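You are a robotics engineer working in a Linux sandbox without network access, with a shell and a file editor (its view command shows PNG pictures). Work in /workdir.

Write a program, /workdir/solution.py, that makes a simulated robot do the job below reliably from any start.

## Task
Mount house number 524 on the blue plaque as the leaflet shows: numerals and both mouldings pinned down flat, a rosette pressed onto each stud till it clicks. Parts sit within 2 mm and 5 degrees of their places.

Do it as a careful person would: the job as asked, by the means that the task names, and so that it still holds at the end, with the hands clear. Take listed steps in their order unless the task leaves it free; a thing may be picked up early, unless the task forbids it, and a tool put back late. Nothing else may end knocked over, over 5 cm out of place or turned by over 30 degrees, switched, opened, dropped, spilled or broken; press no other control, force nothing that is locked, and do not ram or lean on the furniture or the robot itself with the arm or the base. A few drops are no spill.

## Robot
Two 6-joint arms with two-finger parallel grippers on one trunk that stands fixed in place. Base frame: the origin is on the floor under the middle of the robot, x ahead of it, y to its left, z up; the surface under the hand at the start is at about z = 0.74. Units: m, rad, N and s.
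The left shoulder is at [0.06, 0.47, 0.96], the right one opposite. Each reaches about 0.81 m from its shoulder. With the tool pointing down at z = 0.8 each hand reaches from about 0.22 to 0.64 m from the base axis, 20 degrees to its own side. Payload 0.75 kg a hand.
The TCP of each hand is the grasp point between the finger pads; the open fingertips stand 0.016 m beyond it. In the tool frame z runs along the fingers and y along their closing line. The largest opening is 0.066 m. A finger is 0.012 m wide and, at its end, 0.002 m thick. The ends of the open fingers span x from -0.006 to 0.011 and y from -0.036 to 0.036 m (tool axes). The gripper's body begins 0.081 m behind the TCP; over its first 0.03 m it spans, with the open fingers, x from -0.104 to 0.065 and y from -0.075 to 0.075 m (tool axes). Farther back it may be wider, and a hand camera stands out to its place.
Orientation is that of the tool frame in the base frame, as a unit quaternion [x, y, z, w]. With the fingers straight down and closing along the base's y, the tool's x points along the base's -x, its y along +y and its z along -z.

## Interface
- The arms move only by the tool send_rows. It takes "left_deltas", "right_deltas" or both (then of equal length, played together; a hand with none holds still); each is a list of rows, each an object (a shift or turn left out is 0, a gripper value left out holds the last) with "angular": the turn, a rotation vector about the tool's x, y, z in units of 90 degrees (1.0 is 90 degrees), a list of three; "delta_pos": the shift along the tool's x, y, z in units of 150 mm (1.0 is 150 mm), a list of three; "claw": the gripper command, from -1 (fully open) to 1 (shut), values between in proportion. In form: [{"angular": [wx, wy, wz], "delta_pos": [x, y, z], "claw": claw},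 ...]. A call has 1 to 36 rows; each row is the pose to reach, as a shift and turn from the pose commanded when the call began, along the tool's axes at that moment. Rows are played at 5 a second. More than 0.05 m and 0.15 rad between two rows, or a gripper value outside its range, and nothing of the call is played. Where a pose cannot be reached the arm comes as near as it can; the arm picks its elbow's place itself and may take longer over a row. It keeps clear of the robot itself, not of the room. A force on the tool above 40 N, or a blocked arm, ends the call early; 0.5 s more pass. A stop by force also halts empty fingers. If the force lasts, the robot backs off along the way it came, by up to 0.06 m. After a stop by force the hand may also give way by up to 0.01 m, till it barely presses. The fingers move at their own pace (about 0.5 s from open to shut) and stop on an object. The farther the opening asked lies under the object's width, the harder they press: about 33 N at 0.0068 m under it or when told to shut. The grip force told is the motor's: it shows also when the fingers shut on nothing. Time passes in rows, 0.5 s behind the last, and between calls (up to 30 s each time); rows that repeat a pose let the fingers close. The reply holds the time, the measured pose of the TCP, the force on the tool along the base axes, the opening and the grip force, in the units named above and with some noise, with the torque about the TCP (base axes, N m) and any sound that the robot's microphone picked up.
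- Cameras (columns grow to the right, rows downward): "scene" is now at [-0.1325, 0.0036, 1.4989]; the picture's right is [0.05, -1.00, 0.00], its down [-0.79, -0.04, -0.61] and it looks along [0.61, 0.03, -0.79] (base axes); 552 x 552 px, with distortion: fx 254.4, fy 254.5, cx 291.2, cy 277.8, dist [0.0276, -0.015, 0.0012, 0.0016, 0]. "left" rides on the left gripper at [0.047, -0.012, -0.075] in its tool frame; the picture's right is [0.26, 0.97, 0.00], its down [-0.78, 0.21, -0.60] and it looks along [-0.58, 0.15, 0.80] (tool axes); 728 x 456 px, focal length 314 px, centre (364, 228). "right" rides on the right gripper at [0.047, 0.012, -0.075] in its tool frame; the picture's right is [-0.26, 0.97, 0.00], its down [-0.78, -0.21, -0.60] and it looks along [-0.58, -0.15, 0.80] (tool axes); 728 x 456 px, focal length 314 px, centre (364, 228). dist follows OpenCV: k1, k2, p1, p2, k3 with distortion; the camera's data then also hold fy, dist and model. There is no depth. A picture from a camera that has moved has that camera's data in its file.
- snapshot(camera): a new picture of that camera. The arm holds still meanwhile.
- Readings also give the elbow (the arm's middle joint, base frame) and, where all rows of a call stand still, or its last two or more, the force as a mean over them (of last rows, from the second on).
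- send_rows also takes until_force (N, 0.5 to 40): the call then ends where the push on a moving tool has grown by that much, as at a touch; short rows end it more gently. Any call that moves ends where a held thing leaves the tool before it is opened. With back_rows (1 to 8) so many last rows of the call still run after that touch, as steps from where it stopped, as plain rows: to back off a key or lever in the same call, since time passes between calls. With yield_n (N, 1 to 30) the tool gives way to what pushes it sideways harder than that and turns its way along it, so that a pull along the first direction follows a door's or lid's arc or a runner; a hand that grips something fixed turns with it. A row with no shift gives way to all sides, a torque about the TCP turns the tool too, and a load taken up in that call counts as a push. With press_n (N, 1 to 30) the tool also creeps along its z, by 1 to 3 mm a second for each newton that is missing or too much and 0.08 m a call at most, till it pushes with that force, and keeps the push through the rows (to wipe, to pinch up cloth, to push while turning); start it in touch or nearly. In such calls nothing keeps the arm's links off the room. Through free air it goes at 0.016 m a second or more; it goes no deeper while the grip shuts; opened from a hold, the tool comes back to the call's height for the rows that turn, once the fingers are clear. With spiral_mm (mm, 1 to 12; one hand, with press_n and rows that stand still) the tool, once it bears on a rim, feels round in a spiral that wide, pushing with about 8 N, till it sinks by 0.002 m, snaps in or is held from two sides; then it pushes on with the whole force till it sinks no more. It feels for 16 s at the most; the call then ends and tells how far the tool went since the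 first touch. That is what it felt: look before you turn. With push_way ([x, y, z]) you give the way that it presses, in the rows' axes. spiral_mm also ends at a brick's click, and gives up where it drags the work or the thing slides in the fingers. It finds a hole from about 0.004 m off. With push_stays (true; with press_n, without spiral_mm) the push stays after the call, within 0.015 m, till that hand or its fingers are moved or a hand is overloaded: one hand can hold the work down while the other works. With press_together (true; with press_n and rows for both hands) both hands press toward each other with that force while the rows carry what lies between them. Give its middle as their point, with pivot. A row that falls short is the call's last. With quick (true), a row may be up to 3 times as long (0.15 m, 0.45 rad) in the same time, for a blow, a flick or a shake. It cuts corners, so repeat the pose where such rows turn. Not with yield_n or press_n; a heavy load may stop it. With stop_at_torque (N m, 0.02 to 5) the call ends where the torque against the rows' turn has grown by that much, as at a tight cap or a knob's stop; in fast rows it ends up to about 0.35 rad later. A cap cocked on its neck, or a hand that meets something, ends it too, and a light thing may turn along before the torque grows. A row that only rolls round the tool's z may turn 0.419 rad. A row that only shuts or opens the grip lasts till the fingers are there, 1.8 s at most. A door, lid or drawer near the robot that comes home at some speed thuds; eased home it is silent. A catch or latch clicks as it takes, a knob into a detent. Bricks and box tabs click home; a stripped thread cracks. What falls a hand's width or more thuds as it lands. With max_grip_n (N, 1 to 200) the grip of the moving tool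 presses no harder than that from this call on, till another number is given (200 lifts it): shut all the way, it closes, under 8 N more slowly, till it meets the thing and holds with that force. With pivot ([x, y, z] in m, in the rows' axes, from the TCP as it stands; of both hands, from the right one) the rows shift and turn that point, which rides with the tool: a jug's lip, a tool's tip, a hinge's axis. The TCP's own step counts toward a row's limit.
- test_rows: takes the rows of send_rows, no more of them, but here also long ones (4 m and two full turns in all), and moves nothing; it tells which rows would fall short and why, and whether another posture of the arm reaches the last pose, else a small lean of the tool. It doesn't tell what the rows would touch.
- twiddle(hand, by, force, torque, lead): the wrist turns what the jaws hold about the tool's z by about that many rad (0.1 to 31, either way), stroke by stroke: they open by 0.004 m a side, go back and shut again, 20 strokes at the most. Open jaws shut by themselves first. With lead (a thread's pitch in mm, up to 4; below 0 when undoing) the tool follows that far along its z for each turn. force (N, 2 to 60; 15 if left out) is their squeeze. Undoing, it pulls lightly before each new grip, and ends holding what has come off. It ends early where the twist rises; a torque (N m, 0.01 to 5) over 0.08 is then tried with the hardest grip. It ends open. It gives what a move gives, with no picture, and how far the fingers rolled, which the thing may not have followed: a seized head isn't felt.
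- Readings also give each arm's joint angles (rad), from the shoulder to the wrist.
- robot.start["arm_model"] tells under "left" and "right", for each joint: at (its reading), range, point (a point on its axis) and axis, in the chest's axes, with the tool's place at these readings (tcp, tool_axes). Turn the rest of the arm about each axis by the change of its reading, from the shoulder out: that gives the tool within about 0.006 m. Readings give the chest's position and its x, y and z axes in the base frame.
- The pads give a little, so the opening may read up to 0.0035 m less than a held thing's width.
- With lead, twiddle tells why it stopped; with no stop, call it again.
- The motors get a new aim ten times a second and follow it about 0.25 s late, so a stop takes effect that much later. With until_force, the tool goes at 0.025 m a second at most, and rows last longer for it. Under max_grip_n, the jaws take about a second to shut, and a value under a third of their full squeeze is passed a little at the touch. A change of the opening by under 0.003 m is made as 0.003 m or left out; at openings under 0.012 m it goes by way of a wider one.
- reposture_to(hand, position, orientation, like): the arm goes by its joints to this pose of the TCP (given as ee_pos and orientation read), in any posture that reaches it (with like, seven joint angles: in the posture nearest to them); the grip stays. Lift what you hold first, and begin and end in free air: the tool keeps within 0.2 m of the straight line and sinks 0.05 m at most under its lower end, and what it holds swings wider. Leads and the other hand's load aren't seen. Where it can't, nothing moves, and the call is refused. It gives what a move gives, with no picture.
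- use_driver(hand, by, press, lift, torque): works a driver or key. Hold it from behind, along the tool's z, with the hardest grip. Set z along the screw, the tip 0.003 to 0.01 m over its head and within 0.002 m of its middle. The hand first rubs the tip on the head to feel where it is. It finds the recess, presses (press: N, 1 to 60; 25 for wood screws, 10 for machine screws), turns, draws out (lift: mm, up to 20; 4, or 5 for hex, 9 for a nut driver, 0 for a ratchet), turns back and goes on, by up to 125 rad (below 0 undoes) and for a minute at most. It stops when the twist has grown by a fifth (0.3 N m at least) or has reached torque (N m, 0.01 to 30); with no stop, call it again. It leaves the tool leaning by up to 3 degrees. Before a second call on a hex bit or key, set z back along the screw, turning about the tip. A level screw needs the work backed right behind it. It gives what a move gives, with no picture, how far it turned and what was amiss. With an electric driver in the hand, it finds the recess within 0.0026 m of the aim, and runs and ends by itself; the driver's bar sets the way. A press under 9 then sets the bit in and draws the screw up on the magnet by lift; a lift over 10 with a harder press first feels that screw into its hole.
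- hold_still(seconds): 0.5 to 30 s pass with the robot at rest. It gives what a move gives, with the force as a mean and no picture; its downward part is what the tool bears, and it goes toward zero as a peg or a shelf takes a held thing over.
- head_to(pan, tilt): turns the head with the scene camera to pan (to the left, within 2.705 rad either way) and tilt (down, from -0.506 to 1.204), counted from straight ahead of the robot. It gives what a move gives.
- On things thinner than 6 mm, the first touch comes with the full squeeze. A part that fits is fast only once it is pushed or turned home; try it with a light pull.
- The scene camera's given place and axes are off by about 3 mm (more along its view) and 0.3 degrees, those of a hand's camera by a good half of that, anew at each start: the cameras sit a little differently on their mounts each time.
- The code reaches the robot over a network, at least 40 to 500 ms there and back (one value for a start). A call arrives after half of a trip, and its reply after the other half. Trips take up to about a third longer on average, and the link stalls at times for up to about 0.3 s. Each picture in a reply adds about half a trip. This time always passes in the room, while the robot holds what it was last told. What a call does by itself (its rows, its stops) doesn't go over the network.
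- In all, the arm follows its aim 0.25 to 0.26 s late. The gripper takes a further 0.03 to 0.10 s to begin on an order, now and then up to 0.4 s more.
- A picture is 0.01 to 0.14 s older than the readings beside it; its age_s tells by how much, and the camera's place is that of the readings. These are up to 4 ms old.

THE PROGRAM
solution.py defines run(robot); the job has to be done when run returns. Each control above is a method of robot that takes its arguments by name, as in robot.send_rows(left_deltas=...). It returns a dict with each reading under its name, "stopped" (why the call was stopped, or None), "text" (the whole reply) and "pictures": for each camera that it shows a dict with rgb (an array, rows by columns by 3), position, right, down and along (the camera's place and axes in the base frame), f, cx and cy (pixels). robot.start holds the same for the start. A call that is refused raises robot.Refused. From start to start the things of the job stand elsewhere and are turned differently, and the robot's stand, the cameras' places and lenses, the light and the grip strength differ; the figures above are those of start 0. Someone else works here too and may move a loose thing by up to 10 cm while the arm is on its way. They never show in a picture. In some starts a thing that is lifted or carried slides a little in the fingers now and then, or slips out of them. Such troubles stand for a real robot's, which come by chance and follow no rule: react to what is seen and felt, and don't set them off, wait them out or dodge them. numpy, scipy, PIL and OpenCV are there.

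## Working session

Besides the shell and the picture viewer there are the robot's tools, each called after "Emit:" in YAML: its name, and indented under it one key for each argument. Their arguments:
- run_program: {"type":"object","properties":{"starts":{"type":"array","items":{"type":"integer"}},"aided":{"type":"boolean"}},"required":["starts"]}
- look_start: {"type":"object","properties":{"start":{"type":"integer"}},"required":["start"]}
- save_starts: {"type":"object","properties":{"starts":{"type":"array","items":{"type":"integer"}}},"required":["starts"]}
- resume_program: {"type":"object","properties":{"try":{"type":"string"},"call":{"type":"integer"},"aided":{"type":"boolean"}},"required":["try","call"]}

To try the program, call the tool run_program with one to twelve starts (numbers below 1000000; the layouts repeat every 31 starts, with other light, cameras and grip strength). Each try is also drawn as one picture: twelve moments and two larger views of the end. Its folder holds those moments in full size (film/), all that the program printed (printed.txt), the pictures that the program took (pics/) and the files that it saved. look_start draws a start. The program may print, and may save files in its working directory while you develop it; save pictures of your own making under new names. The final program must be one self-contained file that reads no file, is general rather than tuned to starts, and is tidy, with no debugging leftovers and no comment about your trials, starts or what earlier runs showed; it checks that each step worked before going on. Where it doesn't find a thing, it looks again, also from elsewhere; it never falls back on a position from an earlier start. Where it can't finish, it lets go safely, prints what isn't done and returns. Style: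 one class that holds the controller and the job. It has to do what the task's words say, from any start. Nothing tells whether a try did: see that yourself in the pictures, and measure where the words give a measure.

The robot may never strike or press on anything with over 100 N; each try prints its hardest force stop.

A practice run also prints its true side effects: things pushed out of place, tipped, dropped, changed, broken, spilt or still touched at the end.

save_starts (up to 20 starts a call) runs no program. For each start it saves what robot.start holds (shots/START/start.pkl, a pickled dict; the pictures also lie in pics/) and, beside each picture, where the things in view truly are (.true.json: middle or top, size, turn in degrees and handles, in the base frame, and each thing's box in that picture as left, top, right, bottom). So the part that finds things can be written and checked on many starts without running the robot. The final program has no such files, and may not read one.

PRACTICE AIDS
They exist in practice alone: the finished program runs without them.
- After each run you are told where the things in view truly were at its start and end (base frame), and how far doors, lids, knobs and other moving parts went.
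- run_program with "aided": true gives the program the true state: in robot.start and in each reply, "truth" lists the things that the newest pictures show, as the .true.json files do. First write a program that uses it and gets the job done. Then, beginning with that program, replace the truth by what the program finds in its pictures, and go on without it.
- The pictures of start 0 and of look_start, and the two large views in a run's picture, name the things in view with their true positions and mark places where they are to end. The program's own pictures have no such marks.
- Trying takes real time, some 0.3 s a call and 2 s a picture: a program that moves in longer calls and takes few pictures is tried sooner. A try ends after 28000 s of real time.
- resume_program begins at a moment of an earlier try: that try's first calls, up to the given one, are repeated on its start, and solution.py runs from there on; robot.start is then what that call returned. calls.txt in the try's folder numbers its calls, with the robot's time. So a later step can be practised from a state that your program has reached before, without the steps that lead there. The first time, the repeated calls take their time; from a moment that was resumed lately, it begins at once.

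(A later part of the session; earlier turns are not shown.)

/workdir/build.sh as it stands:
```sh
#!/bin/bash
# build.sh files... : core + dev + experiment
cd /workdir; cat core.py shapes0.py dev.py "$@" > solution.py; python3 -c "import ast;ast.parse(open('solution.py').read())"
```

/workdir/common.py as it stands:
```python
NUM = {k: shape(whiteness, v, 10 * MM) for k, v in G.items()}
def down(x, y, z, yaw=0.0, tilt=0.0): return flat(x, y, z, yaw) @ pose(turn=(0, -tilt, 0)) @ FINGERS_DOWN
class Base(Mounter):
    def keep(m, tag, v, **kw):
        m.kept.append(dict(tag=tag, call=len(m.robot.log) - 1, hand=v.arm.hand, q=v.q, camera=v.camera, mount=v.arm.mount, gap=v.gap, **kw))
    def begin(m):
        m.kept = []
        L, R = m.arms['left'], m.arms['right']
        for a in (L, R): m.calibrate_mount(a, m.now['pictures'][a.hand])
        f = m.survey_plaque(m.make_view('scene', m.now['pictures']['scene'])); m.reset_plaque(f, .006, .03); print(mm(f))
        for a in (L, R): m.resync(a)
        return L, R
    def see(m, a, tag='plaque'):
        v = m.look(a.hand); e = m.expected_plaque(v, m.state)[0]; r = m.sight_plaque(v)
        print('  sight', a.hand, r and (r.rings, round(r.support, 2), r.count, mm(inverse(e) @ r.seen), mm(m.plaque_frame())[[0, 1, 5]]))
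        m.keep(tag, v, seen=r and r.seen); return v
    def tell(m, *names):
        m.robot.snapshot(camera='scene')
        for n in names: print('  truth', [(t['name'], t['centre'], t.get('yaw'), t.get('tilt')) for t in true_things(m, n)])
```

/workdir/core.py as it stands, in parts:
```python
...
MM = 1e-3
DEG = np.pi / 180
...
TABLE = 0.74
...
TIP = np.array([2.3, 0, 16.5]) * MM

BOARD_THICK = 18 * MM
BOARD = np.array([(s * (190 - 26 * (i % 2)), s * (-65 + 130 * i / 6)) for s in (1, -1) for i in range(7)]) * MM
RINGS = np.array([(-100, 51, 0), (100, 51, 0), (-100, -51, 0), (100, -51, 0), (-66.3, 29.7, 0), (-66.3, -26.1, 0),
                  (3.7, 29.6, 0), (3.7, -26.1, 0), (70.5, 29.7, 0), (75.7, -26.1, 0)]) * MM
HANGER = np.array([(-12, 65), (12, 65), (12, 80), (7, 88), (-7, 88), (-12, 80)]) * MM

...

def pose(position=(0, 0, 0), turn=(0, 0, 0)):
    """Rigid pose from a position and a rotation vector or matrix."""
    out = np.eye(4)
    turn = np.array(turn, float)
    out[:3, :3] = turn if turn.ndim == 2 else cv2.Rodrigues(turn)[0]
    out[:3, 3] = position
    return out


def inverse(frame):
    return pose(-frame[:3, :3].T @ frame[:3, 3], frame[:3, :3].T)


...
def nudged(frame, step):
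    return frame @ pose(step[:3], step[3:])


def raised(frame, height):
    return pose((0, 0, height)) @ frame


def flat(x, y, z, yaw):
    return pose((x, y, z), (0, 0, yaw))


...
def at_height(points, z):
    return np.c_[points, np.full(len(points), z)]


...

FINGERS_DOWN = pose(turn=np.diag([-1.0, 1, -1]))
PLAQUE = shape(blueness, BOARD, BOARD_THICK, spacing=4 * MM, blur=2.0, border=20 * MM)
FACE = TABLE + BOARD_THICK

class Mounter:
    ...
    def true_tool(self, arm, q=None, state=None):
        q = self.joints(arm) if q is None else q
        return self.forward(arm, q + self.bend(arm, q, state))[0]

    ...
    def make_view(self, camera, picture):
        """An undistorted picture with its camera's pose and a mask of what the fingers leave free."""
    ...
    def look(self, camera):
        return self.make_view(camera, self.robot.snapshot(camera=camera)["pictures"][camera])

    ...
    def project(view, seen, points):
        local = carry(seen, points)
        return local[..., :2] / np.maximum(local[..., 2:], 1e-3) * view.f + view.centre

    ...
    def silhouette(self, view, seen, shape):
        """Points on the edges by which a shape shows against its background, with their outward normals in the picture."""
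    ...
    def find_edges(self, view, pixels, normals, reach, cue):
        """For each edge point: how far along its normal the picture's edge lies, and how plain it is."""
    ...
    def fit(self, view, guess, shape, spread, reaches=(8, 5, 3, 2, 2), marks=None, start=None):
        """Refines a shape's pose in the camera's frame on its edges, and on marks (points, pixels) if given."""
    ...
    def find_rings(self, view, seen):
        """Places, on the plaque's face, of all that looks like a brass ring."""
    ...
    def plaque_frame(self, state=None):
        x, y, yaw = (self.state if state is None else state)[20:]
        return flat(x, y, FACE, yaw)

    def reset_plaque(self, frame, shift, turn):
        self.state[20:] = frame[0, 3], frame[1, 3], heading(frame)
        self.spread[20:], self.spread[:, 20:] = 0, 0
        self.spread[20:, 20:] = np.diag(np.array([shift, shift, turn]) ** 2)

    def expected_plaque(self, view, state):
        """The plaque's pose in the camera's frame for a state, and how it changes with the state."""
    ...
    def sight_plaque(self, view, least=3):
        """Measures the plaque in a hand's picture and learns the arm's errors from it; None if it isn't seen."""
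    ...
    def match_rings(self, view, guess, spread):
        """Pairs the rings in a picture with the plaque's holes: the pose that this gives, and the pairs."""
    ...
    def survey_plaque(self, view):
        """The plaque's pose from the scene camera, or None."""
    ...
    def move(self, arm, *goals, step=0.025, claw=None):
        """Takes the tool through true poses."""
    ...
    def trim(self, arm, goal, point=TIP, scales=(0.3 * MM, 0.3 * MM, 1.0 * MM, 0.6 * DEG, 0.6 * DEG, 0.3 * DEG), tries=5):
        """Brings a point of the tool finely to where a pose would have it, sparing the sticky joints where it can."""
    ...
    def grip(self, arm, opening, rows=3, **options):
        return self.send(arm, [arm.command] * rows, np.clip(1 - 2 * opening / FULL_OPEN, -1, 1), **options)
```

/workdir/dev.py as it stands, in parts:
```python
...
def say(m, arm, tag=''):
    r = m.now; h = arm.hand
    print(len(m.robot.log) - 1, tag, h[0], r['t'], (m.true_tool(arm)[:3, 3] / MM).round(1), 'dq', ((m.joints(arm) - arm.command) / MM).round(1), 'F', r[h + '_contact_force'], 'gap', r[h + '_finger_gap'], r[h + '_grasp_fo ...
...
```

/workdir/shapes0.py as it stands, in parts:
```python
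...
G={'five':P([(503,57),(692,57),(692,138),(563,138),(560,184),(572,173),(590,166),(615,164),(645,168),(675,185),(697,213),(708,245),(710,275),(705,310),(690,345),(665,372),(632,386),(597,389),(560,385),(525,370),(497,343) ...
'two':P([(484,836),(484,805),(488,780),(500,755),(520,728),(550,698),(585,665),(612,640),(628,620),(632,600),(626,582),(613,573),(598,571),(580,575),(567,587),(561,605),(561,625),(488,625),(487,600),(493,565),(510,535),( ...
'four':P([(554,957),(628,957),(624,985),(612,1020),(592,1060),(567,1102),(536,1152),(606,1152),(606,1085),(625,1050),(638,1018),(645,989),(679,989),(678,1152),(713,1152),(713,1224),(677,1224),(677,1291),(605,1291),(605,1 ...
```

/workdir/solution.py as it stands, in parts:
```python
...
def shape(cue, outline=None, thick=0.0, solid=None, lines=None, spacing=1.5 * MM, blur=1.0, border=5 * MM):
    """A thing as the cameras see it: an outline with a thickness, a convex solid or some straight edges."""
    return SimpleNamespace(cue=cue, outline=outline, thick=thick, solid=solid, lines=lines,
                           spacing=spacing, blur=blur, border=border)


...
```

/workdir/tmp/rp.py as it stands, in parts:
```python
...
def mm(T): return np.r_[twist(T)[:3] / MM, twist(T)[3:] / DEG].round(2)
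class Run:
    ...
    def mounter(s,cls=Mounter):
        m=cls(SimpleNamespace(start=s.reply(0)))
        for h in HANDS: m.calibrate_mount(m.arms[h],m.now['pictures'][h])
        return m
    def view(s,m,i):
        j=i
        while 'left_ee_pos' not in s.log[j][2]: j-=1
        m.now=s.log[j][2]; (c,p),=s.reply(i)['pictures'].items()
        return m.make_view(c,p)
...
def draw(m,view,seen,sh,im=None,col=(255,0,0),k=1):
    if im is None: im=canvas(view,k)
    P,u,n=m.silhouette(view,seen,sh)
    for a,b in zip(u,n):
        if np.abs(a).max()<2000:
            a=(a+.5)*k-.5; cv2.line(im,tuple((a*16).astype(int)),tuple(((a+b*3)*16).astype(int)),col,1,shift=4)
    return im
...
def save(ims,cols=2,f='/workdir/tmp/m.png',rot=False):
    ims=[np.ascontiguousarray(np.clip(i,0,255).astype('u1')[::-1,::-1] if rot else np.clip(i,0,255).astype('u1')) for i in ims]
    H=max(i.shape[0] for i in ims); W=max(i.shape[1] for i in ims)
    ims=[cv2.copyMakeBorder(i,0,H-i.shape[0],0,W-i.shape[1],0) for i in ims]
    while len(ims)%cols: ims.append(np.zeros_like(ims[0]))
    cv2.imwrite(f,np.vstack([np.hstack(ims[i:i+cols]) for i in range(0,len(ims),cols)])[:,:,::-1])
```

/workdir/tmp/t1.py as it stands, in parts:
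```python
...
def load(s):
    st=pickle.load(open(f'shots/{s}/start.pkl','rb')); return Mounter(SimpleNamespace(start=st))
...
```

Emit:
run_program:
  starts: [0]
  aided: true

```text
start 0: the program ran to its end; ended at 220 s after 106 calls; force stops 0; side effects: none; picture: runs/008_start0/film.png
truly, at the start (base frame, m): blue house plaque middle [0.549, 0.036, 0.752], turned 90.0 degrees; numeral five middle [0.551, 0.316, 0.755], turned -99.0 degrees; numeral two middle [0.448, 0.369, 0.755], turned -99.0 degrees; numeral four middle [0.575, 0.47, 0.755], turned -99.0 degrees; gold moulding middle [0.567, -0.276, 0.755], turned 9.0 degrees; gold moulding middle [0.575, -0.331, 0.755], turned 9.0 degrees; gold rosette middle [0.5, -0.418, 0.75], turned 99.0 degrees; gold rosette middle [0.558, -0.409, 0.75], turned 99.0 degrees; gold rosette middle [0.615, -0.4, 0.75], turned 99.0 degrees; gold rosette middle [0.673, -0.392, 0.75], turned 99.0 degrees; trim tray middle [0.578, -0.345, 0.747], turned -81.0 degrees; orange t-shirt middle [0.497, -0.59, 0.775], its own corners (two of the hem, then the upper outer ends) [[0.416, -0.585, 0.742], [0.492, -0.567, 0.741], [0.513, -0.688, 0.741], [0.436, -0.517, 0.743]], the middle of its top edge [0.589, -0.643, 0.742], 17% lying open; numeral tray middle [0.509, 0.402, 0.747], turned -99.0 degrees
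truly, at the end (base frame, m): blue house plaque middle [0.52, 0.045, 0.752], turned 95.0 degrees; numeral five middle [0.551, 0.316, 0.755], turned -99.0 degrees; numeral two middle [0.448, 0.369, 0.755], turned -99.0 degrees; numeral four middle [0.575, 0.47, 0.755], turned -99.0 degrees; gold moulding middle [0.567, -0.276, 0.755], turned 9.0 degrees; gold moulding middle [0.575, -0.331, 0.755], turned 9.0 degrees; gold rosette middle [0.5, -0.418, 0.75], turned 99.0 degrees; gold rosette middle [0.558, -0.409, 0.75], turned 99.0 degrees; gold rosette middle [0.615, -0.4, 0.75], turned 99.0 degrees; gold rosette middle [0.673, -0.392, 0.75], turned 99.0 degrees; orange t-shirt middle [0.497, -0.59, 0.775], its own corners (two of the hem, then the upper outer ends) [[0.416, -0.585, 0.742], [0.492, -0.567, 0.741], [0.513, -0.688, 0.741], [0.436, -0.517, 0.743]], the middle of its top edge [0.589, -0.643, 0.742], 17% lying open; numeral tray middle [0.509, 0.402, 0.747], turned -99.0 degrees; numeral seven middle [0.563, 0.393, 0.755], turned -99.0 degrees; trim tray middle [0.578, -0.345, 0.747], turned -81.0 degrees; numeral three middle [0.461, 0.452, 0.755], turned -99.0 degrees; house number leaflet middle [0.801, 0.067, 0.873], turned -83.0 degrees
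  -0.    90.31]
  sight left (6, np.float64(0.96), 137, array([10.71, -6.76,  2.33, -0.28,  1.73,  5.61]), array([555.67,  35.8 ,  91.39]))
  sight left (8, np.float64(0.85), 210, array([-1.88, -1.78,  0.22,  0.17,  0.08,  0.04]), array([556.87,  36.72,  89.88]))
  sight left (10, np.float64(0.96), 212, array([-0.45, -0.49,  0.08, -0.03, -0.06, -0.06]), array([557.8 ,  35.92,  89.85]))
  sight left (7, np.float64(0.93), 119, array([-0.43, -0.56,  0.52, -0.1 ,  0.05, -0.01]), array([557.58,  36.2 ,  89.82]))
skip
  sight left None
  sight left None
  sight left None
  sight left (9, np.float64(0.96), 256, array([-0.01, -0.7 ,  0.12,  0.05, -0.01,  0.09]), array([557.52,  36.31,  89.74]))
  sight right (4, np.float64(0.79), 107, array([15.69, -0.07, 13.91,  0.1 , -3.62, -0.3 ]), array([556.13,  34.69,  89.56]))
  sight right (10, np.float64(0.89), 216, array([-1.65, -0.75, -3.35, -0.69,  0.16, -0.05]), array([552.77,  30.94,  89.09]))
  sight right (4, np.float64(0.91), 116, array([ 1.92, -1.21,  0.99, -0.17, -0.34, -0.08]), array([552.91,  30.73,  89.2 ]))
skip
  sight right None
  sight right None
  sight right (9, np.float64(0.83), 197, array([-0.35, -0.2 , -0.07, -0.1 ,  0.04,  0.03]), array([552.62,  30.28,  89.18]))
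  sight left None
88  l 201.1 [509.6 174.6 775.1] dq [ 0.3 22.5  8.7 -1.  -5.3  0.1] F [5.1, -3.3, -2.4] gap 0.0301 0.1  
  sight left None
90  l 203.0 [507.7 173.5 775.4] dq [ 2.8 22.1  8.4  2.1  0.1  4.6] F [1.1, -1.6, 0.6] gap 0.0085 33.1  
92  l 205.3 [469.5 176.2 775.4] dq [-3.2 24.4  4.   2.1  4.3  8. ] F [-0.6, 1.0, -0.3] gap 0.0083 32.8  
  truth [('blue house plaque', [0.525, 0.044, 0.752], 96.0, 0)]
94  l 207.8 [429.6 177.5 775.7] dq [-4.4 18.1 12.1 -1.3 -3.4  6. ] F [-3.7, 1.6, -0.8] gap 0.0085 33.2  
  truth [('blue house plaque', [0.499, 0.05, 0.752], 101.0, 0)]
96  l 210.2 [387.2 176.1 775.6] dq [ 1.7 17.5 11.  -2.5  2.5  5. ] F [3.8, -2.4, 0.4] gap 0.0083 32.7  
  truth [('blue house plaque', [0.471, 0.056, 0.752], 108.0, 0)]
98  l 212.3 [412.  179.3 775.5] dq [ 5.1 19.2  9.6  2.3  1.5 -2.9] F [-0.9, -1.4, 0.0] gap 0.0085 33.1  
  truth [('blue house plaque', [0.487, 0.054, 0.752], 104.0, 0)]
100  l 214.4 [438.1 180.5 775.2] dq [ 3.7 19.4 12.   4.1  0.9  4.2] F [-4.5, 1.8, 0.0] gap 0.0085 33.2  
  truth [('blue house plaque', [0.503, 0.051, 0.752], 100.0, 0)]
102  l 216.5 [465.5 177.6 774.9] dq [ 1.8 24.3  5.8  0.6  7.2  2. ] F [-6.3, 4.3, -0.3] gap 0.0083 33.1  
  truth [('blue house plaque', [0.52, 0.045, 0.752], 95.0, 0)]
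```

```bash
cd /workdir/tmp && cat > a2.py <<'E'
from rp import *
r=Run(8)
print([(k['tag'],k['call'],k.get('seen') is not None) for k in r.kept])
ims=[]
for k in r.kept:
    if k['tag'] in('plaque','stud') and k.get('seen') is None or k['tag']=='board':
        im=cv2.imread(r.files[k['call'],k['hand']])[:,:,::-1].copy(); cv2.putText(im,str(k['call']),(5,30),0,1,(255,0,0),2); ims.append(cv2.resize(im,None,fx=.55,fy=.55,interpolation=cv2.INTER_AREA))
save(ims,4)
ims=[]
for k in r.kept:
    if k['tag']=='trim':
        im=cv2.imread(r.files[k['call'],k['hand']])[:,:,::-1].copy(); cv2.putText(im,str(k['call']),(5,30),0,1,(255,0,0),2); ims.append(cv2.resize(im,None,fx=.55,fy=.55,interpolation=cv2.INTER_AREA))
save(ims,4,'m2.png')
E
python3 a2.py
```

```text
[('plaque', 4, True), ('plaque', 6, True), ('plaque', 8, True), ('plaque', 11, True), ('plaque', 13, False), ('plaque', 15, False), ('plaque', 17, False), ('plaque', 19, True), ('plaque', 22, True), ('plaque', 24, True), ('plaque', 27, True), ('plaque', 29, False), ('plaque', 31, False), ('plaque', 33, True), ('trim', 35, False), ('trim', 37, False), ('trim', 39, False), ('trim', 42, False), ('trim', 44, False), ('trim', 47, False), ('trim', 49, False), ('trim', 52, False), ('trim', 54, False), ('trim', 57, False), ('trim', 59, False), ('trim', 61, False), ('trim', 63, False), ('trim', 66, False), ('board', 69, False), ('board', 71, False), ('stud', 76, False), ('stud', 89, False), ('stud', 91, False), ('stud', 104, False)]
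```

View /workdir/tmp/m.png

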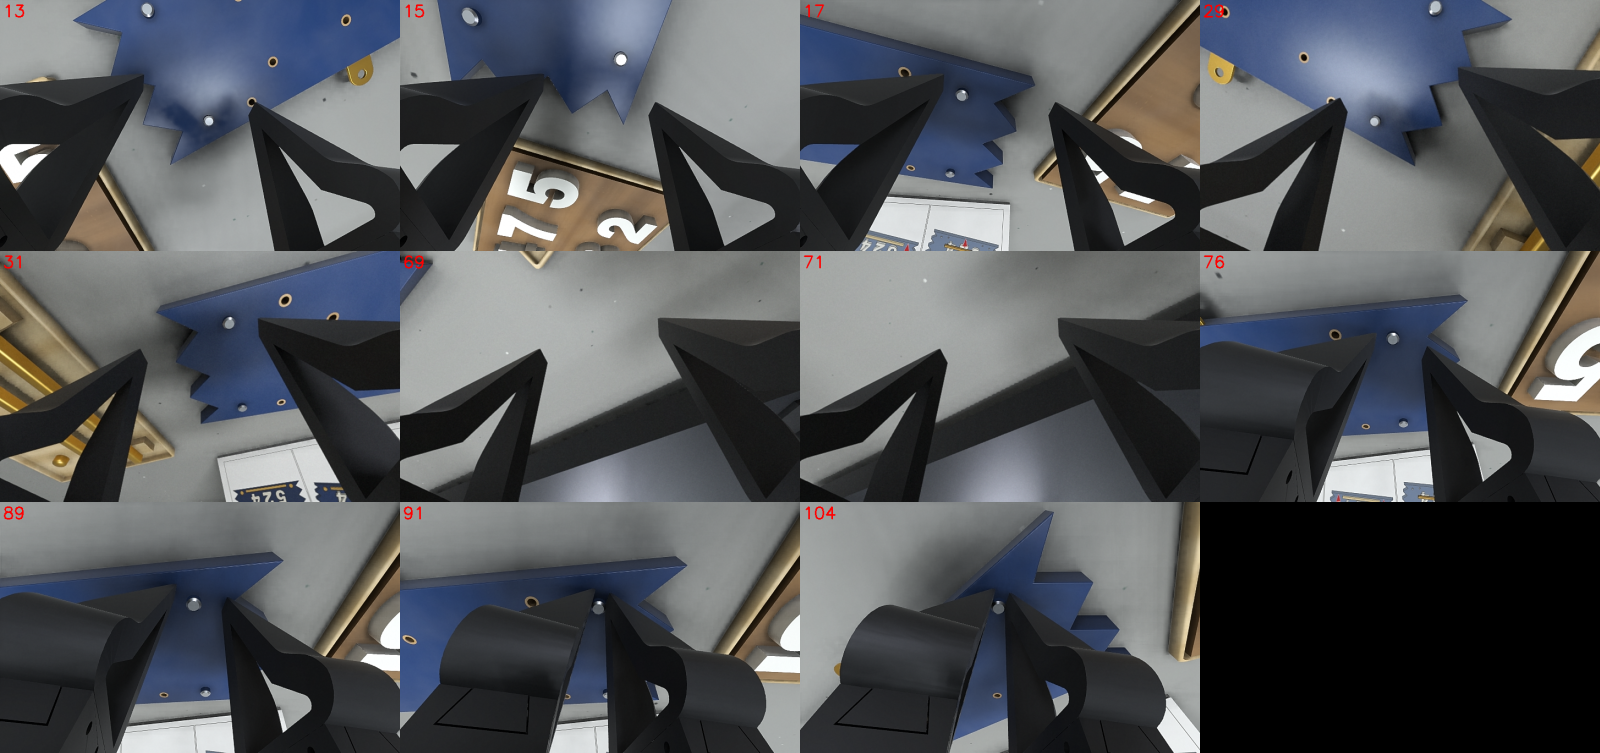

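View /workdir/tmp/m2.png

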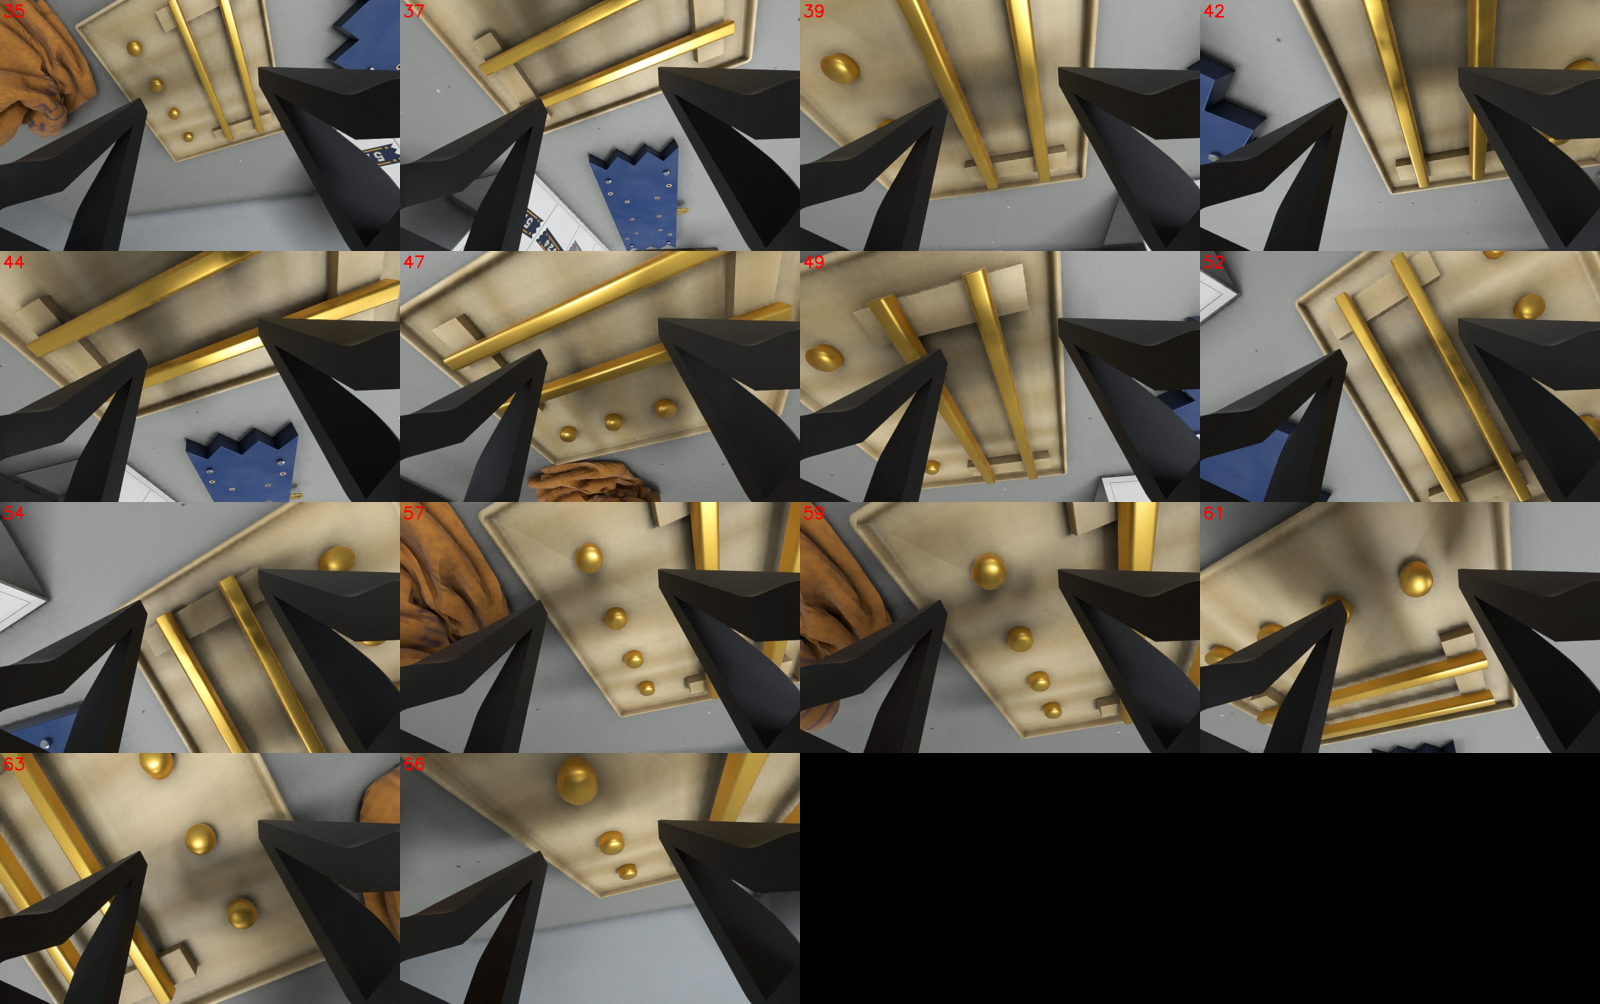

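```bash
cd /workdir/tmp && cat > b1.py <<'E'
from rp import *
from scipy.optimize import least_squares
r=Run(8); m=r.mounter()
f = m.survey_plaque(m.make_view('scene', m.now['pictures']['scene'])); m.reset_plaque(f, .006, .03)
views=[]
for k in r.kept:
    if k['tag']=='plaque' or k['call'] in (76,89,37,44):
        v=r.view(m,k['call']); v.call=k['call']; views.append(v)
        if k.get('seen') is not None: m.sight_plaque(v)
# observations
obs=[]
for v in views:
    g,sl=m.expected_plaque(v,m.state); sp=sl@m.spread@sl.T+np.diag([1e-3]*3+[.004]*3)**2
    seen,marks=m.match_rings(v,g,sp)
    f=m.fit(v,g,PLAQUE,sp,(8,5,4,3,2),marks,seen)
    rings=m.find_rings(v,f.seen); d=np.linalg.norm(rings[:,None]-RINGS[None],axis=2) if len(rings) else np.zeros((0,10))
    ok=d.min(1)<1.5e-3; idx=d.argmin(1)[ok]; px=m.project(v,f.seen,rings[ok])
    P,u,n=m.silhouette(v,f.seen,PLAQUE); off,pl=m.find_edges(v,u,n,3,blueness); good=(pl>.5)&(np.abs(off)<2.5)
    P,u,n=P[good],u[good]+off[good,None]*n[good],n[good]
    # which edge
    a=BOARD;b=np.roll(a,-1,0); t=np.clip(((P[:,None,:2]-a)*(b-a)).sum(2)/((b-a)**2).sum(1),0,1); dd=np.linalg.norm(P[:,None,:2]-a-t[...,None]*(b-a),axis=2); e=dd.argmin(1)
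    obs.append((v,idx,px,e,t[np.arange(len(e)),e],P[:,2]<-.001,u,n)); print(v.call,len(idx),len(e),round(f.support,2))
def unpack(x):
    st=x[:23]; z=x[23]; th=x[24]; rings=RINGS.copy(); rings[:,:2]+=x[25:45].reshape(10,2); rings[:,2]=x[73]; B=BOARD+x[45:73].reshape(14,2)
    return st,z,th,rings,B,{'left':x[74:80],'right':x[80:86]},x[86]
def res(x,show=False):
    st,z,th,rings,B,dm,bias=unpack(x); P=flat(st[20],st[21],FACE+z,st[22]); out=[]
    for v,idx,px,e,t,low,u,n in obs:
        seen=inverse(m.true_tool(v.arm,v.q,st)@nudged(np.eye(4),dm[v.arm.hand])@v.arm.mount)@P
        a=(m.project(v,seen,rings[idx])-px).ravel()
        Q=np.c_[B[e]+t[:,None]*(np.roll(B,-1,0)[e]-B[e]),-low*(BOARD_THICK+th)]
        b=((m.project(v,seen,Q)-u)*n).sum(1)+bias
        if show: print(v.call,len(a)//2,np.std(a).round(2) if len(a) else 0,np.median(np.abs(b)).round(2))
        out+=[a/.3,b/1.5]
    out+=[st[:20]/np.r_[[.05]*6,[.03]*4,[.05]*6,[.03]*4],x[25:73]/.003,x[74:86]/np.array(([.0002]*3+[.003]*3)*2)]
    out+=[np.array([st[20]-.561,st[21]-.036,(st[22]-np.pi/2)*.06])/.0005, x[45:73].reshape(14,2).mean(0)/1e-5,[np.sum(BOARD[:,0]*x[45:73].reshape(14,2)[:,1]-BOARD[:,1]*x[45:73].reshape(14,2)[:,0])/1e-6],[x[73]/.0003]]
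    return np.concatenate(out)
x0=np.r_[m.state,np.zeros(64)]
s=least_squares(res,x0,loss='soft_l1',x_scale=1e-3); res(s.x,True)
st,z,th,rings,B,dm,bias=unpack(s.x)
print((st*1e3).round(1)); print('z',z*1e3,'th',th*1e3,'bias',bias); print((rings*1e3).round(2).tolist()); print((B*1e3).round(2).tolist()); print({k:(v*1e3).round(2) for k,v in dm.items()})
sd=np.sqrt(np.diag(np.linalg.inv(s.jac.T@s.jac))); print((sd*1e3).round(2))
pickle.dump(s.x,open('b1.pkl','wb'))
E
time python3 b1.py
```

```text
4 6 133 0.96
6 8 203 0.83
8 10 211 0.97
11 6 90 0.95
13 2 83 0.77
15 0 62 0.9
17 0 97 0.94
19 9 249 0.96
22 4 118 0.91
24 10 166 0.89
27 4 100 0.91
29 2 75 0.82
31 2 54 0.52
33 9 204 0.84
37 10 249 1.0
44 4 138 1.0
76 1 32 0.95
89 1 56 0.99Traceback (most recent call last):
  File "/workdir/tmp/b1.py", line 39, in <module>
    s=least_squares(res,x0,loss='soft_l1',x_scale=1e-3); res(s.x,True)
    return func(*args, **kwargs)
    vector_fun = VectorFunction(
        fun_wrapped,
    ...<6 lines>...
        workers=workers
    )
    self._update_fun()
    ~~~~~~~~~~~~~~~~^^
    self.f = self.fun_wrapped(xp_copy(self.x))
             ~~~~~~~~~~~~~~~~^^^^^^^^^^^^^^^^^
    return np.atleast_1d(self.fun(x))
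                         ~~~~~~~~^^^
    return self.f(x, *self.args, **self.kwargs)
           ~~~~~~^^^^^^^^^^^^^^^^^^^^^^^^^^^^^^
  File "/workdir/tmp/b1.py", line 31, in res
    Q=np.c_[B[e]+t[:,None]*(np.roll(B,-1,0)[e]-B[e]),-low*(BOARD_THICK+th)]
                                                     ^^^^
TypeError: The numpy boolean negative, the `-` operator, is not supported, use the `~` operator or the logical_not function instead.

real	0m2.982s
user	0m3.001s
sys	0m0.261s
```

```bash
cd /workdir/tmp && sed -i 's/-low\*(BOARD/-1.0*low*(BOARD/' b1.py && time python3 b1.py | tail -n +19
```

```text
4 6 0.15 0.09
6 8 0.06 0.06
8 10 0.16 0.19
11 6 0.09 0.11
13 2 0.19 0.25
15 0 0 0.23
17 0 0 0.29
19 9 0.09 0.19
22 4 0.11 0.16
24 10 0.07 0.11
27 4 0.06 0.24
29 2 0.03 0.4
31 2 0.17 0.21
33 9 0.05 0.14
37 10 0.11 0.08
44 4 0.1 0.1
76 1 0.14 0.22
89 1 0.35 0.37
[   9.9    0.9    1.7  -20.9   29.9  -95.    -0.1   37.7  155.9  -45.3    4.2   16.7  -21.7  -34.6   65.6    2.3    8.5    8.5   -6.9  -46.6  556.7   34.1 1565.8]
z 2.0175966718204794 th 0.567283016461165 bias -0.11294946106470297
[[-100.5, 51.3, 0.37], [100.53, 51.22, 0.37], [-100.54, -51.3, 0.37], [100.62, -51.37, 0.37], [-66.29, 29.99, 0.37], [-66.29, -26.11, 0.37], [4.0, 29.8, 0.37], [4.05, -26.12, 0.37], [71.05, 29.97, 0.37], [76.46, -26.13, 0.37]]
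[[190.58, -65.8], [164.5, -43.92], [190.44, -21.85], [164.36, 0.02], [190.64, 22.01], [164.72, 43.9], [190.7, 65.71], [-190.38, 65.69], [-164.65, 43.74], [-190.68, 21.9], [-164.59, -0.03], [-190.62, -21.9], [-164.62, -43.8], [-190.4, -65.66]]
{'left': array([-0.19, -0.41,  0.05, -0.23, -0.49,  0.16]), 'right': array([-0.53, -0.37, -0.17, -0.41, -0.25,  0.  ])}
[  0.95   4.66   3.79   0.58   1.48   3.15   5.51  11.    36.45  22.69   0.59   6.76   4.9    0.4    2.14   3.12   8.95  13.37  28.13  26.52   0.42   0.43   0.88   0.92   0.25   0.16   0.11   0.16
   0.12   0.17   0.14   0.16   0.15   0.15   0.1    0.16   0.12   0.15   0.1    0.16   0.13   0.15   0.11   0.17   0.14   0.74   0.16   0.58   0.42   0.39   0.28   0.39   0.29   0.32   0.23   0.34
   0.25   0.38   0.13   0.49   0.15   0.38   0.27   0.34   0.24   0.4    0.3    0.4    0.29   0.49   0.35   0.66   0.16   0.13   0.1    0.09   0.2    0.64   0.53   3.01   0.11   0.1    0.29   0.67
   0.64   2.99 121.66]
real	0m10.783s
user	0m12.678s
sys	0m0.284s
```

```bash
cd /workdir/tmp && python3 - <<'E'
s=open('b1.py').read()
s=s.replace("seen=inverse(m.true_tool(v.arm,v.q,st)@","seen=inverse(pose(x[87:90] if v.arm.hand=='left' else x[90:93])@m.true_tool(v.arm,v.q,st)@")
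s=s.replace("    return np.concatenate(out)","    out+=[x[87:93]/.004,[(np.abs(rings[:4,0]).mean()-.1)/1e-6, z/1e-6]]\n    return np.concatenate(out)")
s=s.replace("np.zeros(64)","np.zeros(70)").replace("pickle.dump","print((s.x[87:]*1e3).round(1),s.cost);pickle.dump")
open('b2.py','w').write(s)
E
time python3 b2.py | tail -n +19 | grep -v '^   '
```

```text
4 6 0.15 0.14
6 8 0.1 0.06
8 10 0.11 0.1
11 6 0.19 0.22
13 2 0.22 0.27
15 0 0 0.18
17 0 0 0.22
19 9 0.11 0.19
22 4 0.13 0.12
24 10 0.05 0.1
27 4 0.06 0.16
29 2 0.04 0.37
31 2 0.06 0.13
33 9 0.06 0.12
37 10 0.14 0.08
44 4 0.07 0.1
76 1 0.08 0.16
89 1 0.39 0.5
[   3.6  -16.1    4.2  -21.    35.7  -98.5  -18.7   39.4   90.5  -39.2    6.3    5.   -16.5  -34.8   61.6    2.5   -2.4  -10.7  -14.2  -21.4  560.9   36.  1568.1]
z 3.3726586385209283e-07 th 0.5385867638623641 bias -0.0902903330965793
[[-99.93, 51.07, 0.44], [99.95, 51.05, 0.44], [-99.98, -51.04, 0.44], [100.14, -51.12, 0.44], [-66.01, 29.88, 0.44], [-65.94, -25.99, 0.44], [3.92, 29.67, 0.44], [3.97, -25.98, 0.44], [70.59, 29.85, 0.44], [76.08, -25.99, 0.44]]
[[189.58, -65.51], [163.64, -43.74], [189.55, -21.78], [163.48, -0.02], [189.72, 21.95], [163.85, 43.7], [189.77, 65.42], [-189.44, 65.4], [-163.85, 43.6], [-189.76, 21.81], [-163.82, 0.02], [-189.66, -21.86], [-163.79, -43.63], [-189.29, -65.36]]
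{'left': array([-0.37, -0.35,  0.02, -0.82, -0.2 ,  0.16]), 'right': array([-0.67, -0.36, -0.09,  0.34, -0.55, -0.  ])}
[  5.11   6.59   4.2    0.57   2.13   3.26   7.01  11.92  38.23  21.94   5.11   8.61   5.46   0.4    2.03   3.11  10.74  13.4   30.92  22.66   0.51   0.5    5.05   0.     0.25   0.14   0.11   0.14
[ 2.9 -2.3 -5.6  6.8  2.8 -2.5] 76.06118087095393
real	0m20.030s
user	0m23.760s
sys	0m0.270s
```

```bash
cd /workdir && python3 - <<'E'
s=open('core.py').read()
s=s.replace("""BOARD_THICK = 18 * MM
BOARD = np.array([(s * (190 - 26 * (i % 2)), s * (-65 + 130 * i / 6)) for s in (1, -1) for i in range(7)]) * MM
RINGS = np.array([(-100, 51, 0), (100, 51, 0), (-100, -51, 0), (100, -51, 0), (-66.3, 29.7, 0), (-66.3, -26.1, 0),
                  (3.7, 29.6, 0), (3.7, -26.1, 0), (70.5, 29.7, 0), (75.7, -26.1, 0)]) * MM
""","""BOARD_THICK = 18.4 * MM
BOARD = np.array([(s * (189.6 - 25.9 * (i % 2)), s * 21.8 * (i - 3)) for s in (1, -1) for i in range(7)]) * MM
RINGS = at_height(np.array([(-100, 51), (100, 51), (-100, -51), (100, -51), (-66, 29.85), (-66, -26),
                            (4, 29.7), (4, -26), (70.6, 29.85), (76.1, -26)]), 0.4) * MM
""")
# move constants that need helpers below the helpers
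i=s.index("BOARD_THICK ="); j=s.index("def pose(")
block=s[i:j]; s=s[:i]+"\n"+s[j:]
k=s.index("FINGERS_DOWN =")
s=s[:k]+block.rstrip()+"\n\n"+s[k:]
s=s.replace("FACE = TABLE + BOARD_THICK","FACE = TABLE + 18 * MM")
open('core.py','w').write(s)
E
cat > expC.py <<'E'
class Ex(Base):
    def go(m):
        L, R = m.begin()
        for g in [down(.42, .1, .9), down(.47, .13, .85, -1.0), down(.5, .2, .82, -1.57, 0)]:
            m.move(L, g); m.see(L)
        P = m.plaque_frame(); local = down(.173, .040, -.008, 200 * DEG) @ pose(-TIP)
        g = P @ local
        m.move(L, raised(g, .03)); m.see(L, 'stud'); g = m.plaque_frame() @ local
        m.move(L, raised(g, .015), step=.005); m.trim(L, raised(g, .015), tries=2); m.move(L, g, step=.003); say(m, L); m.see(L, 'stud')
        m.grip(L, 0, 5); say(m, L); m.keep('stud', m.look('left'))
        P = m.plaque_frame()
        for k in range(1, 4):
            Q = pose((-.04 * k, -.02 * k, 0)) @ P
            m.move(L, Q @ local, step=.008); say(m, L); m.tell('blue house plaque')
        for k in range(1, 5):
            Q2 = Q @ flat(0, 0, 0, k * 12 * DEG)
            m.move(L, Q2 @ local, step=.008); say(m, L); m.tell('blue house plaque')
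        m.keep('stud', m.look('left'))
        m.grip(L, .066); m.move(L, raised(m.true_tool(L), .1))
E
./build.sh common.py expC.py
```

```text
(no output)
```

Emit:
run_program:
  starts: [0]
  aided: true

```text
start 0: the program ran to its end; ended at 43 s after 34 calls; force stops 0; side effects: none; picture: runs/009_start0/film.png
truly, at the start (base frame, m): blue house plaque middle [0.549, 0.036, 0.752], turned 90.0 degrees; numeral five middle [0.551, 0.316, 0.755], turned -99.0 degrees; numeral two middle [0.448, 0.369, 0.755], turned -99.0 degrees; numeral four middle [0.575, 0.47, 0.755], turned -99.0 degrees; gold moulding middle [0.567, -0.276, 0.755], turned 9.0 degrees; gold moulding middle [0.575, -0.331, 0.755], turned 9.0 degrees; gold rosette middle [0.5, -0.418, 0.75], turned 99.0 degrees; gold rosette middle [0.558, -0.409, 0.75], turned 99.0 degrees; gold rosette middle [0.615, -0.4, 0.75], turned 99.0 degrees; gold rosette middle [0.673, -0.392, 0.75], turned 99.0 degrees; trim tray middle [0.578, -0.345, 0.747], turned -81.0 degrees; orange t-shirt middle [0.497, -0.59, 0.775], its own corners (two of the hem, then the upper outer ends) [[0.416, -0.585, 0.742], [0.492, -0.567, 0.741], [0.513, -0.688, 0.741], [0.436, -0.517, 0.743]], the middle of its top edge [0.589, -0.643, 0.742], 17% lying open; numeral tray middle [0.509, 0.402, 0.747], turned -99.0 degrees
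truly, at the end (base frame, m): blue house plaque middle [0.457, -0.047, 0.752], turned 125.0 degrees; numeral five middle [0.551, 0.316, 0.755], turned -99.0 degrees; numeral two middle [0.448, 0.369, 0.755], turned -99.0 degrees; numeral four middle [0.575, 0.47, 0.755], turned -99.0 degrees; gold moulding middle [0.567, -0.276, 0.755], turned 9.0 degrees; gold moulding middle [0.575, -0.331, 0.755], turned 9.0 degrees; gold rosette middle [0.5, -0.418, 0.75], turned 99.0 degrees; gold rosette middle [0.558, -0.409, 0.75], turned 99.0 degrees; gold rosette middle [0.615, -0.4, 0.75], turned 99.0 degrees; gold rosette middle [0.673, -0.392, 0.75], turned 99.0 degrees; trim tray middle [0.578, -0.345, 0.747], turned -81.0 degrees; orange t-shirt middle [0.497, -0.59, 0.775], its own corners (two of the hem, then the upper outer ends) [[0.416, -0.585, 0.742], [0.492, -0.567, 0.741], [0.513, -0.688, 0.741], [0.436, -0.517, 0.743]], the middle of its top edge [0.589, -0.643, 0.742], 17% lying open; numeral tray middle [0.509, 0.402, 0.747], turned -99.0 degrees; numeral three middle [0.461, 0.452, 0.755], turned -99.0 degrees; numeral seven middle [0.563, 0.393, 0.755], turned -99.0 degrees
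[559.56  33.67 758.     0.    -0.    90.28]
  sight left (6, np.float64(0.98), 138, array([10.5 , -6.62,  2.51, -0.1 ,  1.7 ,  5.65]), array([556.39,  35.37,  91.4 ]))
  sight left (8, np.float64(0.95), 234, array([-1.24, -1.24, -0.04,  0.05,  0.01, -0.  ]), array([556.94,  36.23,  90.36]))
  sight left (9, np.float64(0.94), 249, array([-0.7 , -1.57,  0.13, -0.06,  0.02,  0.04]), array([556.59,  37.1 ,  89.86]))
  sight left (10, np.float64(0.91), 135, array([ 0.13, -0.5 ,  0.44, -0.02,  0.04,  0.02]), array([556.56,  37.23,  89.82]))
14  l 19.9 [517.5 209.2 767.1] dq [-0.8 17.2 16.  -1.7 -4.5 -1.9] F [-3.8, 3.0, -0.7] gap 0.0661 0.0  
  sight left (7, np.float64(0.76), 90, array([ 0.19, -0.19,  0.05, -0.04,  0.01,  0.05]), array([556.42,  37.35,  89.83]))
16  l 21.9 [517.3 209.3 767.4] dq [-1.2 17.2 15.3 -0.4 -3.2  2. ] F [-3.1, 1.8, -0.4] gap 0.0562 32.7  
18  l 24.3 [483.6 196.7 766.1] dq [-17.9  23.1   5.9  -7.7   0.1  12.6] F [10.3, -3.0, 2.8] gap 0.0448 32.2  
  truth [('blue house plaque', [0.538, 0.012, 0.752], 95.0, 0)]
20  l 27.0 [444.2 176.9 766.3] dq [-19.9  23.1   3.1  -7.1   6.7  21.4] F [7.6, -2.4, -1.2] gap 0.0439 28.5  
  truth [('blue house plaque', [0.519, -0.004, 0.752], 101.0, 0)]
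22  l 29.7 [403.8 156.5 766. ] dq [-20.8  18.5  11.9  -2.5  -2.3  27.7] F [0.8, 2.3, -0.1] gap 0.0436 27.5  
  truth [('blue house plaque', [0.497, -0.019, 0.752], 107.0, 0)]
24  l 32.1 [364.2 137.1 766. ] dq [ -2.   22.9   1.7  -2.7   4.8 -14.6] F [5.9, -4.2, -0.5] gap 0.0428 32.0  
  truth [('blue house plaque', [0.479, -0.027, 0.752], 115.0, 0)]
26  l 33.7 [349.2 129.7 766.5] dq [ -48.6   25.9   -7.2    2.6   12.1 -173.5] F [-1.0, -0.5, 0.1] gap 0.0 28.1 stopped in row 3 (left hand): the held thing left the tool; the commanded pose is now the measured one ['stopped in row 3 (left hand): the held thing left the tool; the commanded pose is now the measured one']
  truth [('blue house plaque', [0.482, -0.028, 0.752], 114.0, 0)]
28  l 36.6 [326.  108.8 766.3] dq [ -57.7   17.    11.8   -4.9   -3.5 -165.8] F [7.6, -7.4, 0.8] gap 0.0 27.7  
  truth [('blue house plaque', [0.471, -0.037, 0.752], 119.0, 0)]
30  l 39.5 [296.7  83.4 766.2] dq [ -47.    -3.4   54.8   -1.   -16.6 -167.3] F [-4.1, 6.5, 1.4] gap 0.0 27.0  
  truth [('blue house plaque', [0.457, -0.047, 0.752], 125.0, 0)]
```

```bash
cd /workdir
cd tmp && cat > n1.py <<'E'
from rp import *
from shapes0 import G
r=Run(7); m=r.mounter()
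m.state=pickle.load(open('b1.pkl','rb'))[:23]
ims=[]
for k in r.kept:
    if k['tag'] in G:
        v=r.view(m,k['call']); sh=shape(whiteness,G[k['tag']],.01)
        f=m.fit(v,k['seen'],sh,[.003]*3+[.01,.01,.03],(5,3,2,2))
        im=draw(m,v,f.seen,sh,k=2); c=(m.project(v,f.seen,np.zeros((1,3)))[0]*2).astype(int)
        im=cv2.copyMakeBorder(im,300,300,300,300,0)[c[1]+300-250:c[1]+300+250,c[0]+300-250:c[0]+300+250]
        print(k['tag'],k['call'],round(f.support,2),mm(v.camera@f.seen)); ims.append(im)
save([ims[i] for i in (1,4,6,8,13,16)],3)
E
python3 n1.py
```

```text
five 24 0.87 [546.74 318.24 771.61   0.03  -0.39 -98.58]
five 26 0.94 [547.69 318.57 771.43   0.35   0.38 -98.51]
five 29 0.85 [547.05 317.31 771.45  -0.42   0.43 -98.35]
five 32 0.83 [547.94 317.48 771.5    0.18  -0.33 -99.  ]
five 35 0.87 [546.69 318.6  771.1    0.04  -0.45 -98.74]
four 37 0.99 [570.82 471.83 770.76   0.67  -0.23 -98.58]
four 39 0.58 [571.47 469.42 766.05  -0.66   0.26 -98.8 ]
four 42 0.88 [570.89 471.02 770.98   0.18  -0.44 -98.73]
four 44 0.96 [570.85 472.35 770.6    0.54  -0.24 -98.44]
two 46 0.71 [445.29 370.33 767.26   0.64  -0.8  -98.74]
two 48 0.75 [444.33 370.77 770.06  -0.46  -0.73 -98.87]
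two 51 0.77 [443.5  369.61 770.15   0.47  -0.46 -98.99]
two 54 0.79 [444.22 370.11 769.    -1.43   0.75 -98.47]
two 57 0.59 [445.6  370.32 767.85  -0.35  -0.66 -98.8 ]
two 70 0.71 [443.76 370.95 769.61   0.33  -0.53 -99.04]
two 72 0.75 [443.26 370.31 769.82   0.38  -0.37 -99.21]
two 76 0.76 [443.81 370.71 820.05   1.05  -0.6  -99.05]
two 81 0.66 [362.06  25.46 942.27  -2.29  77.71 161.64]
```

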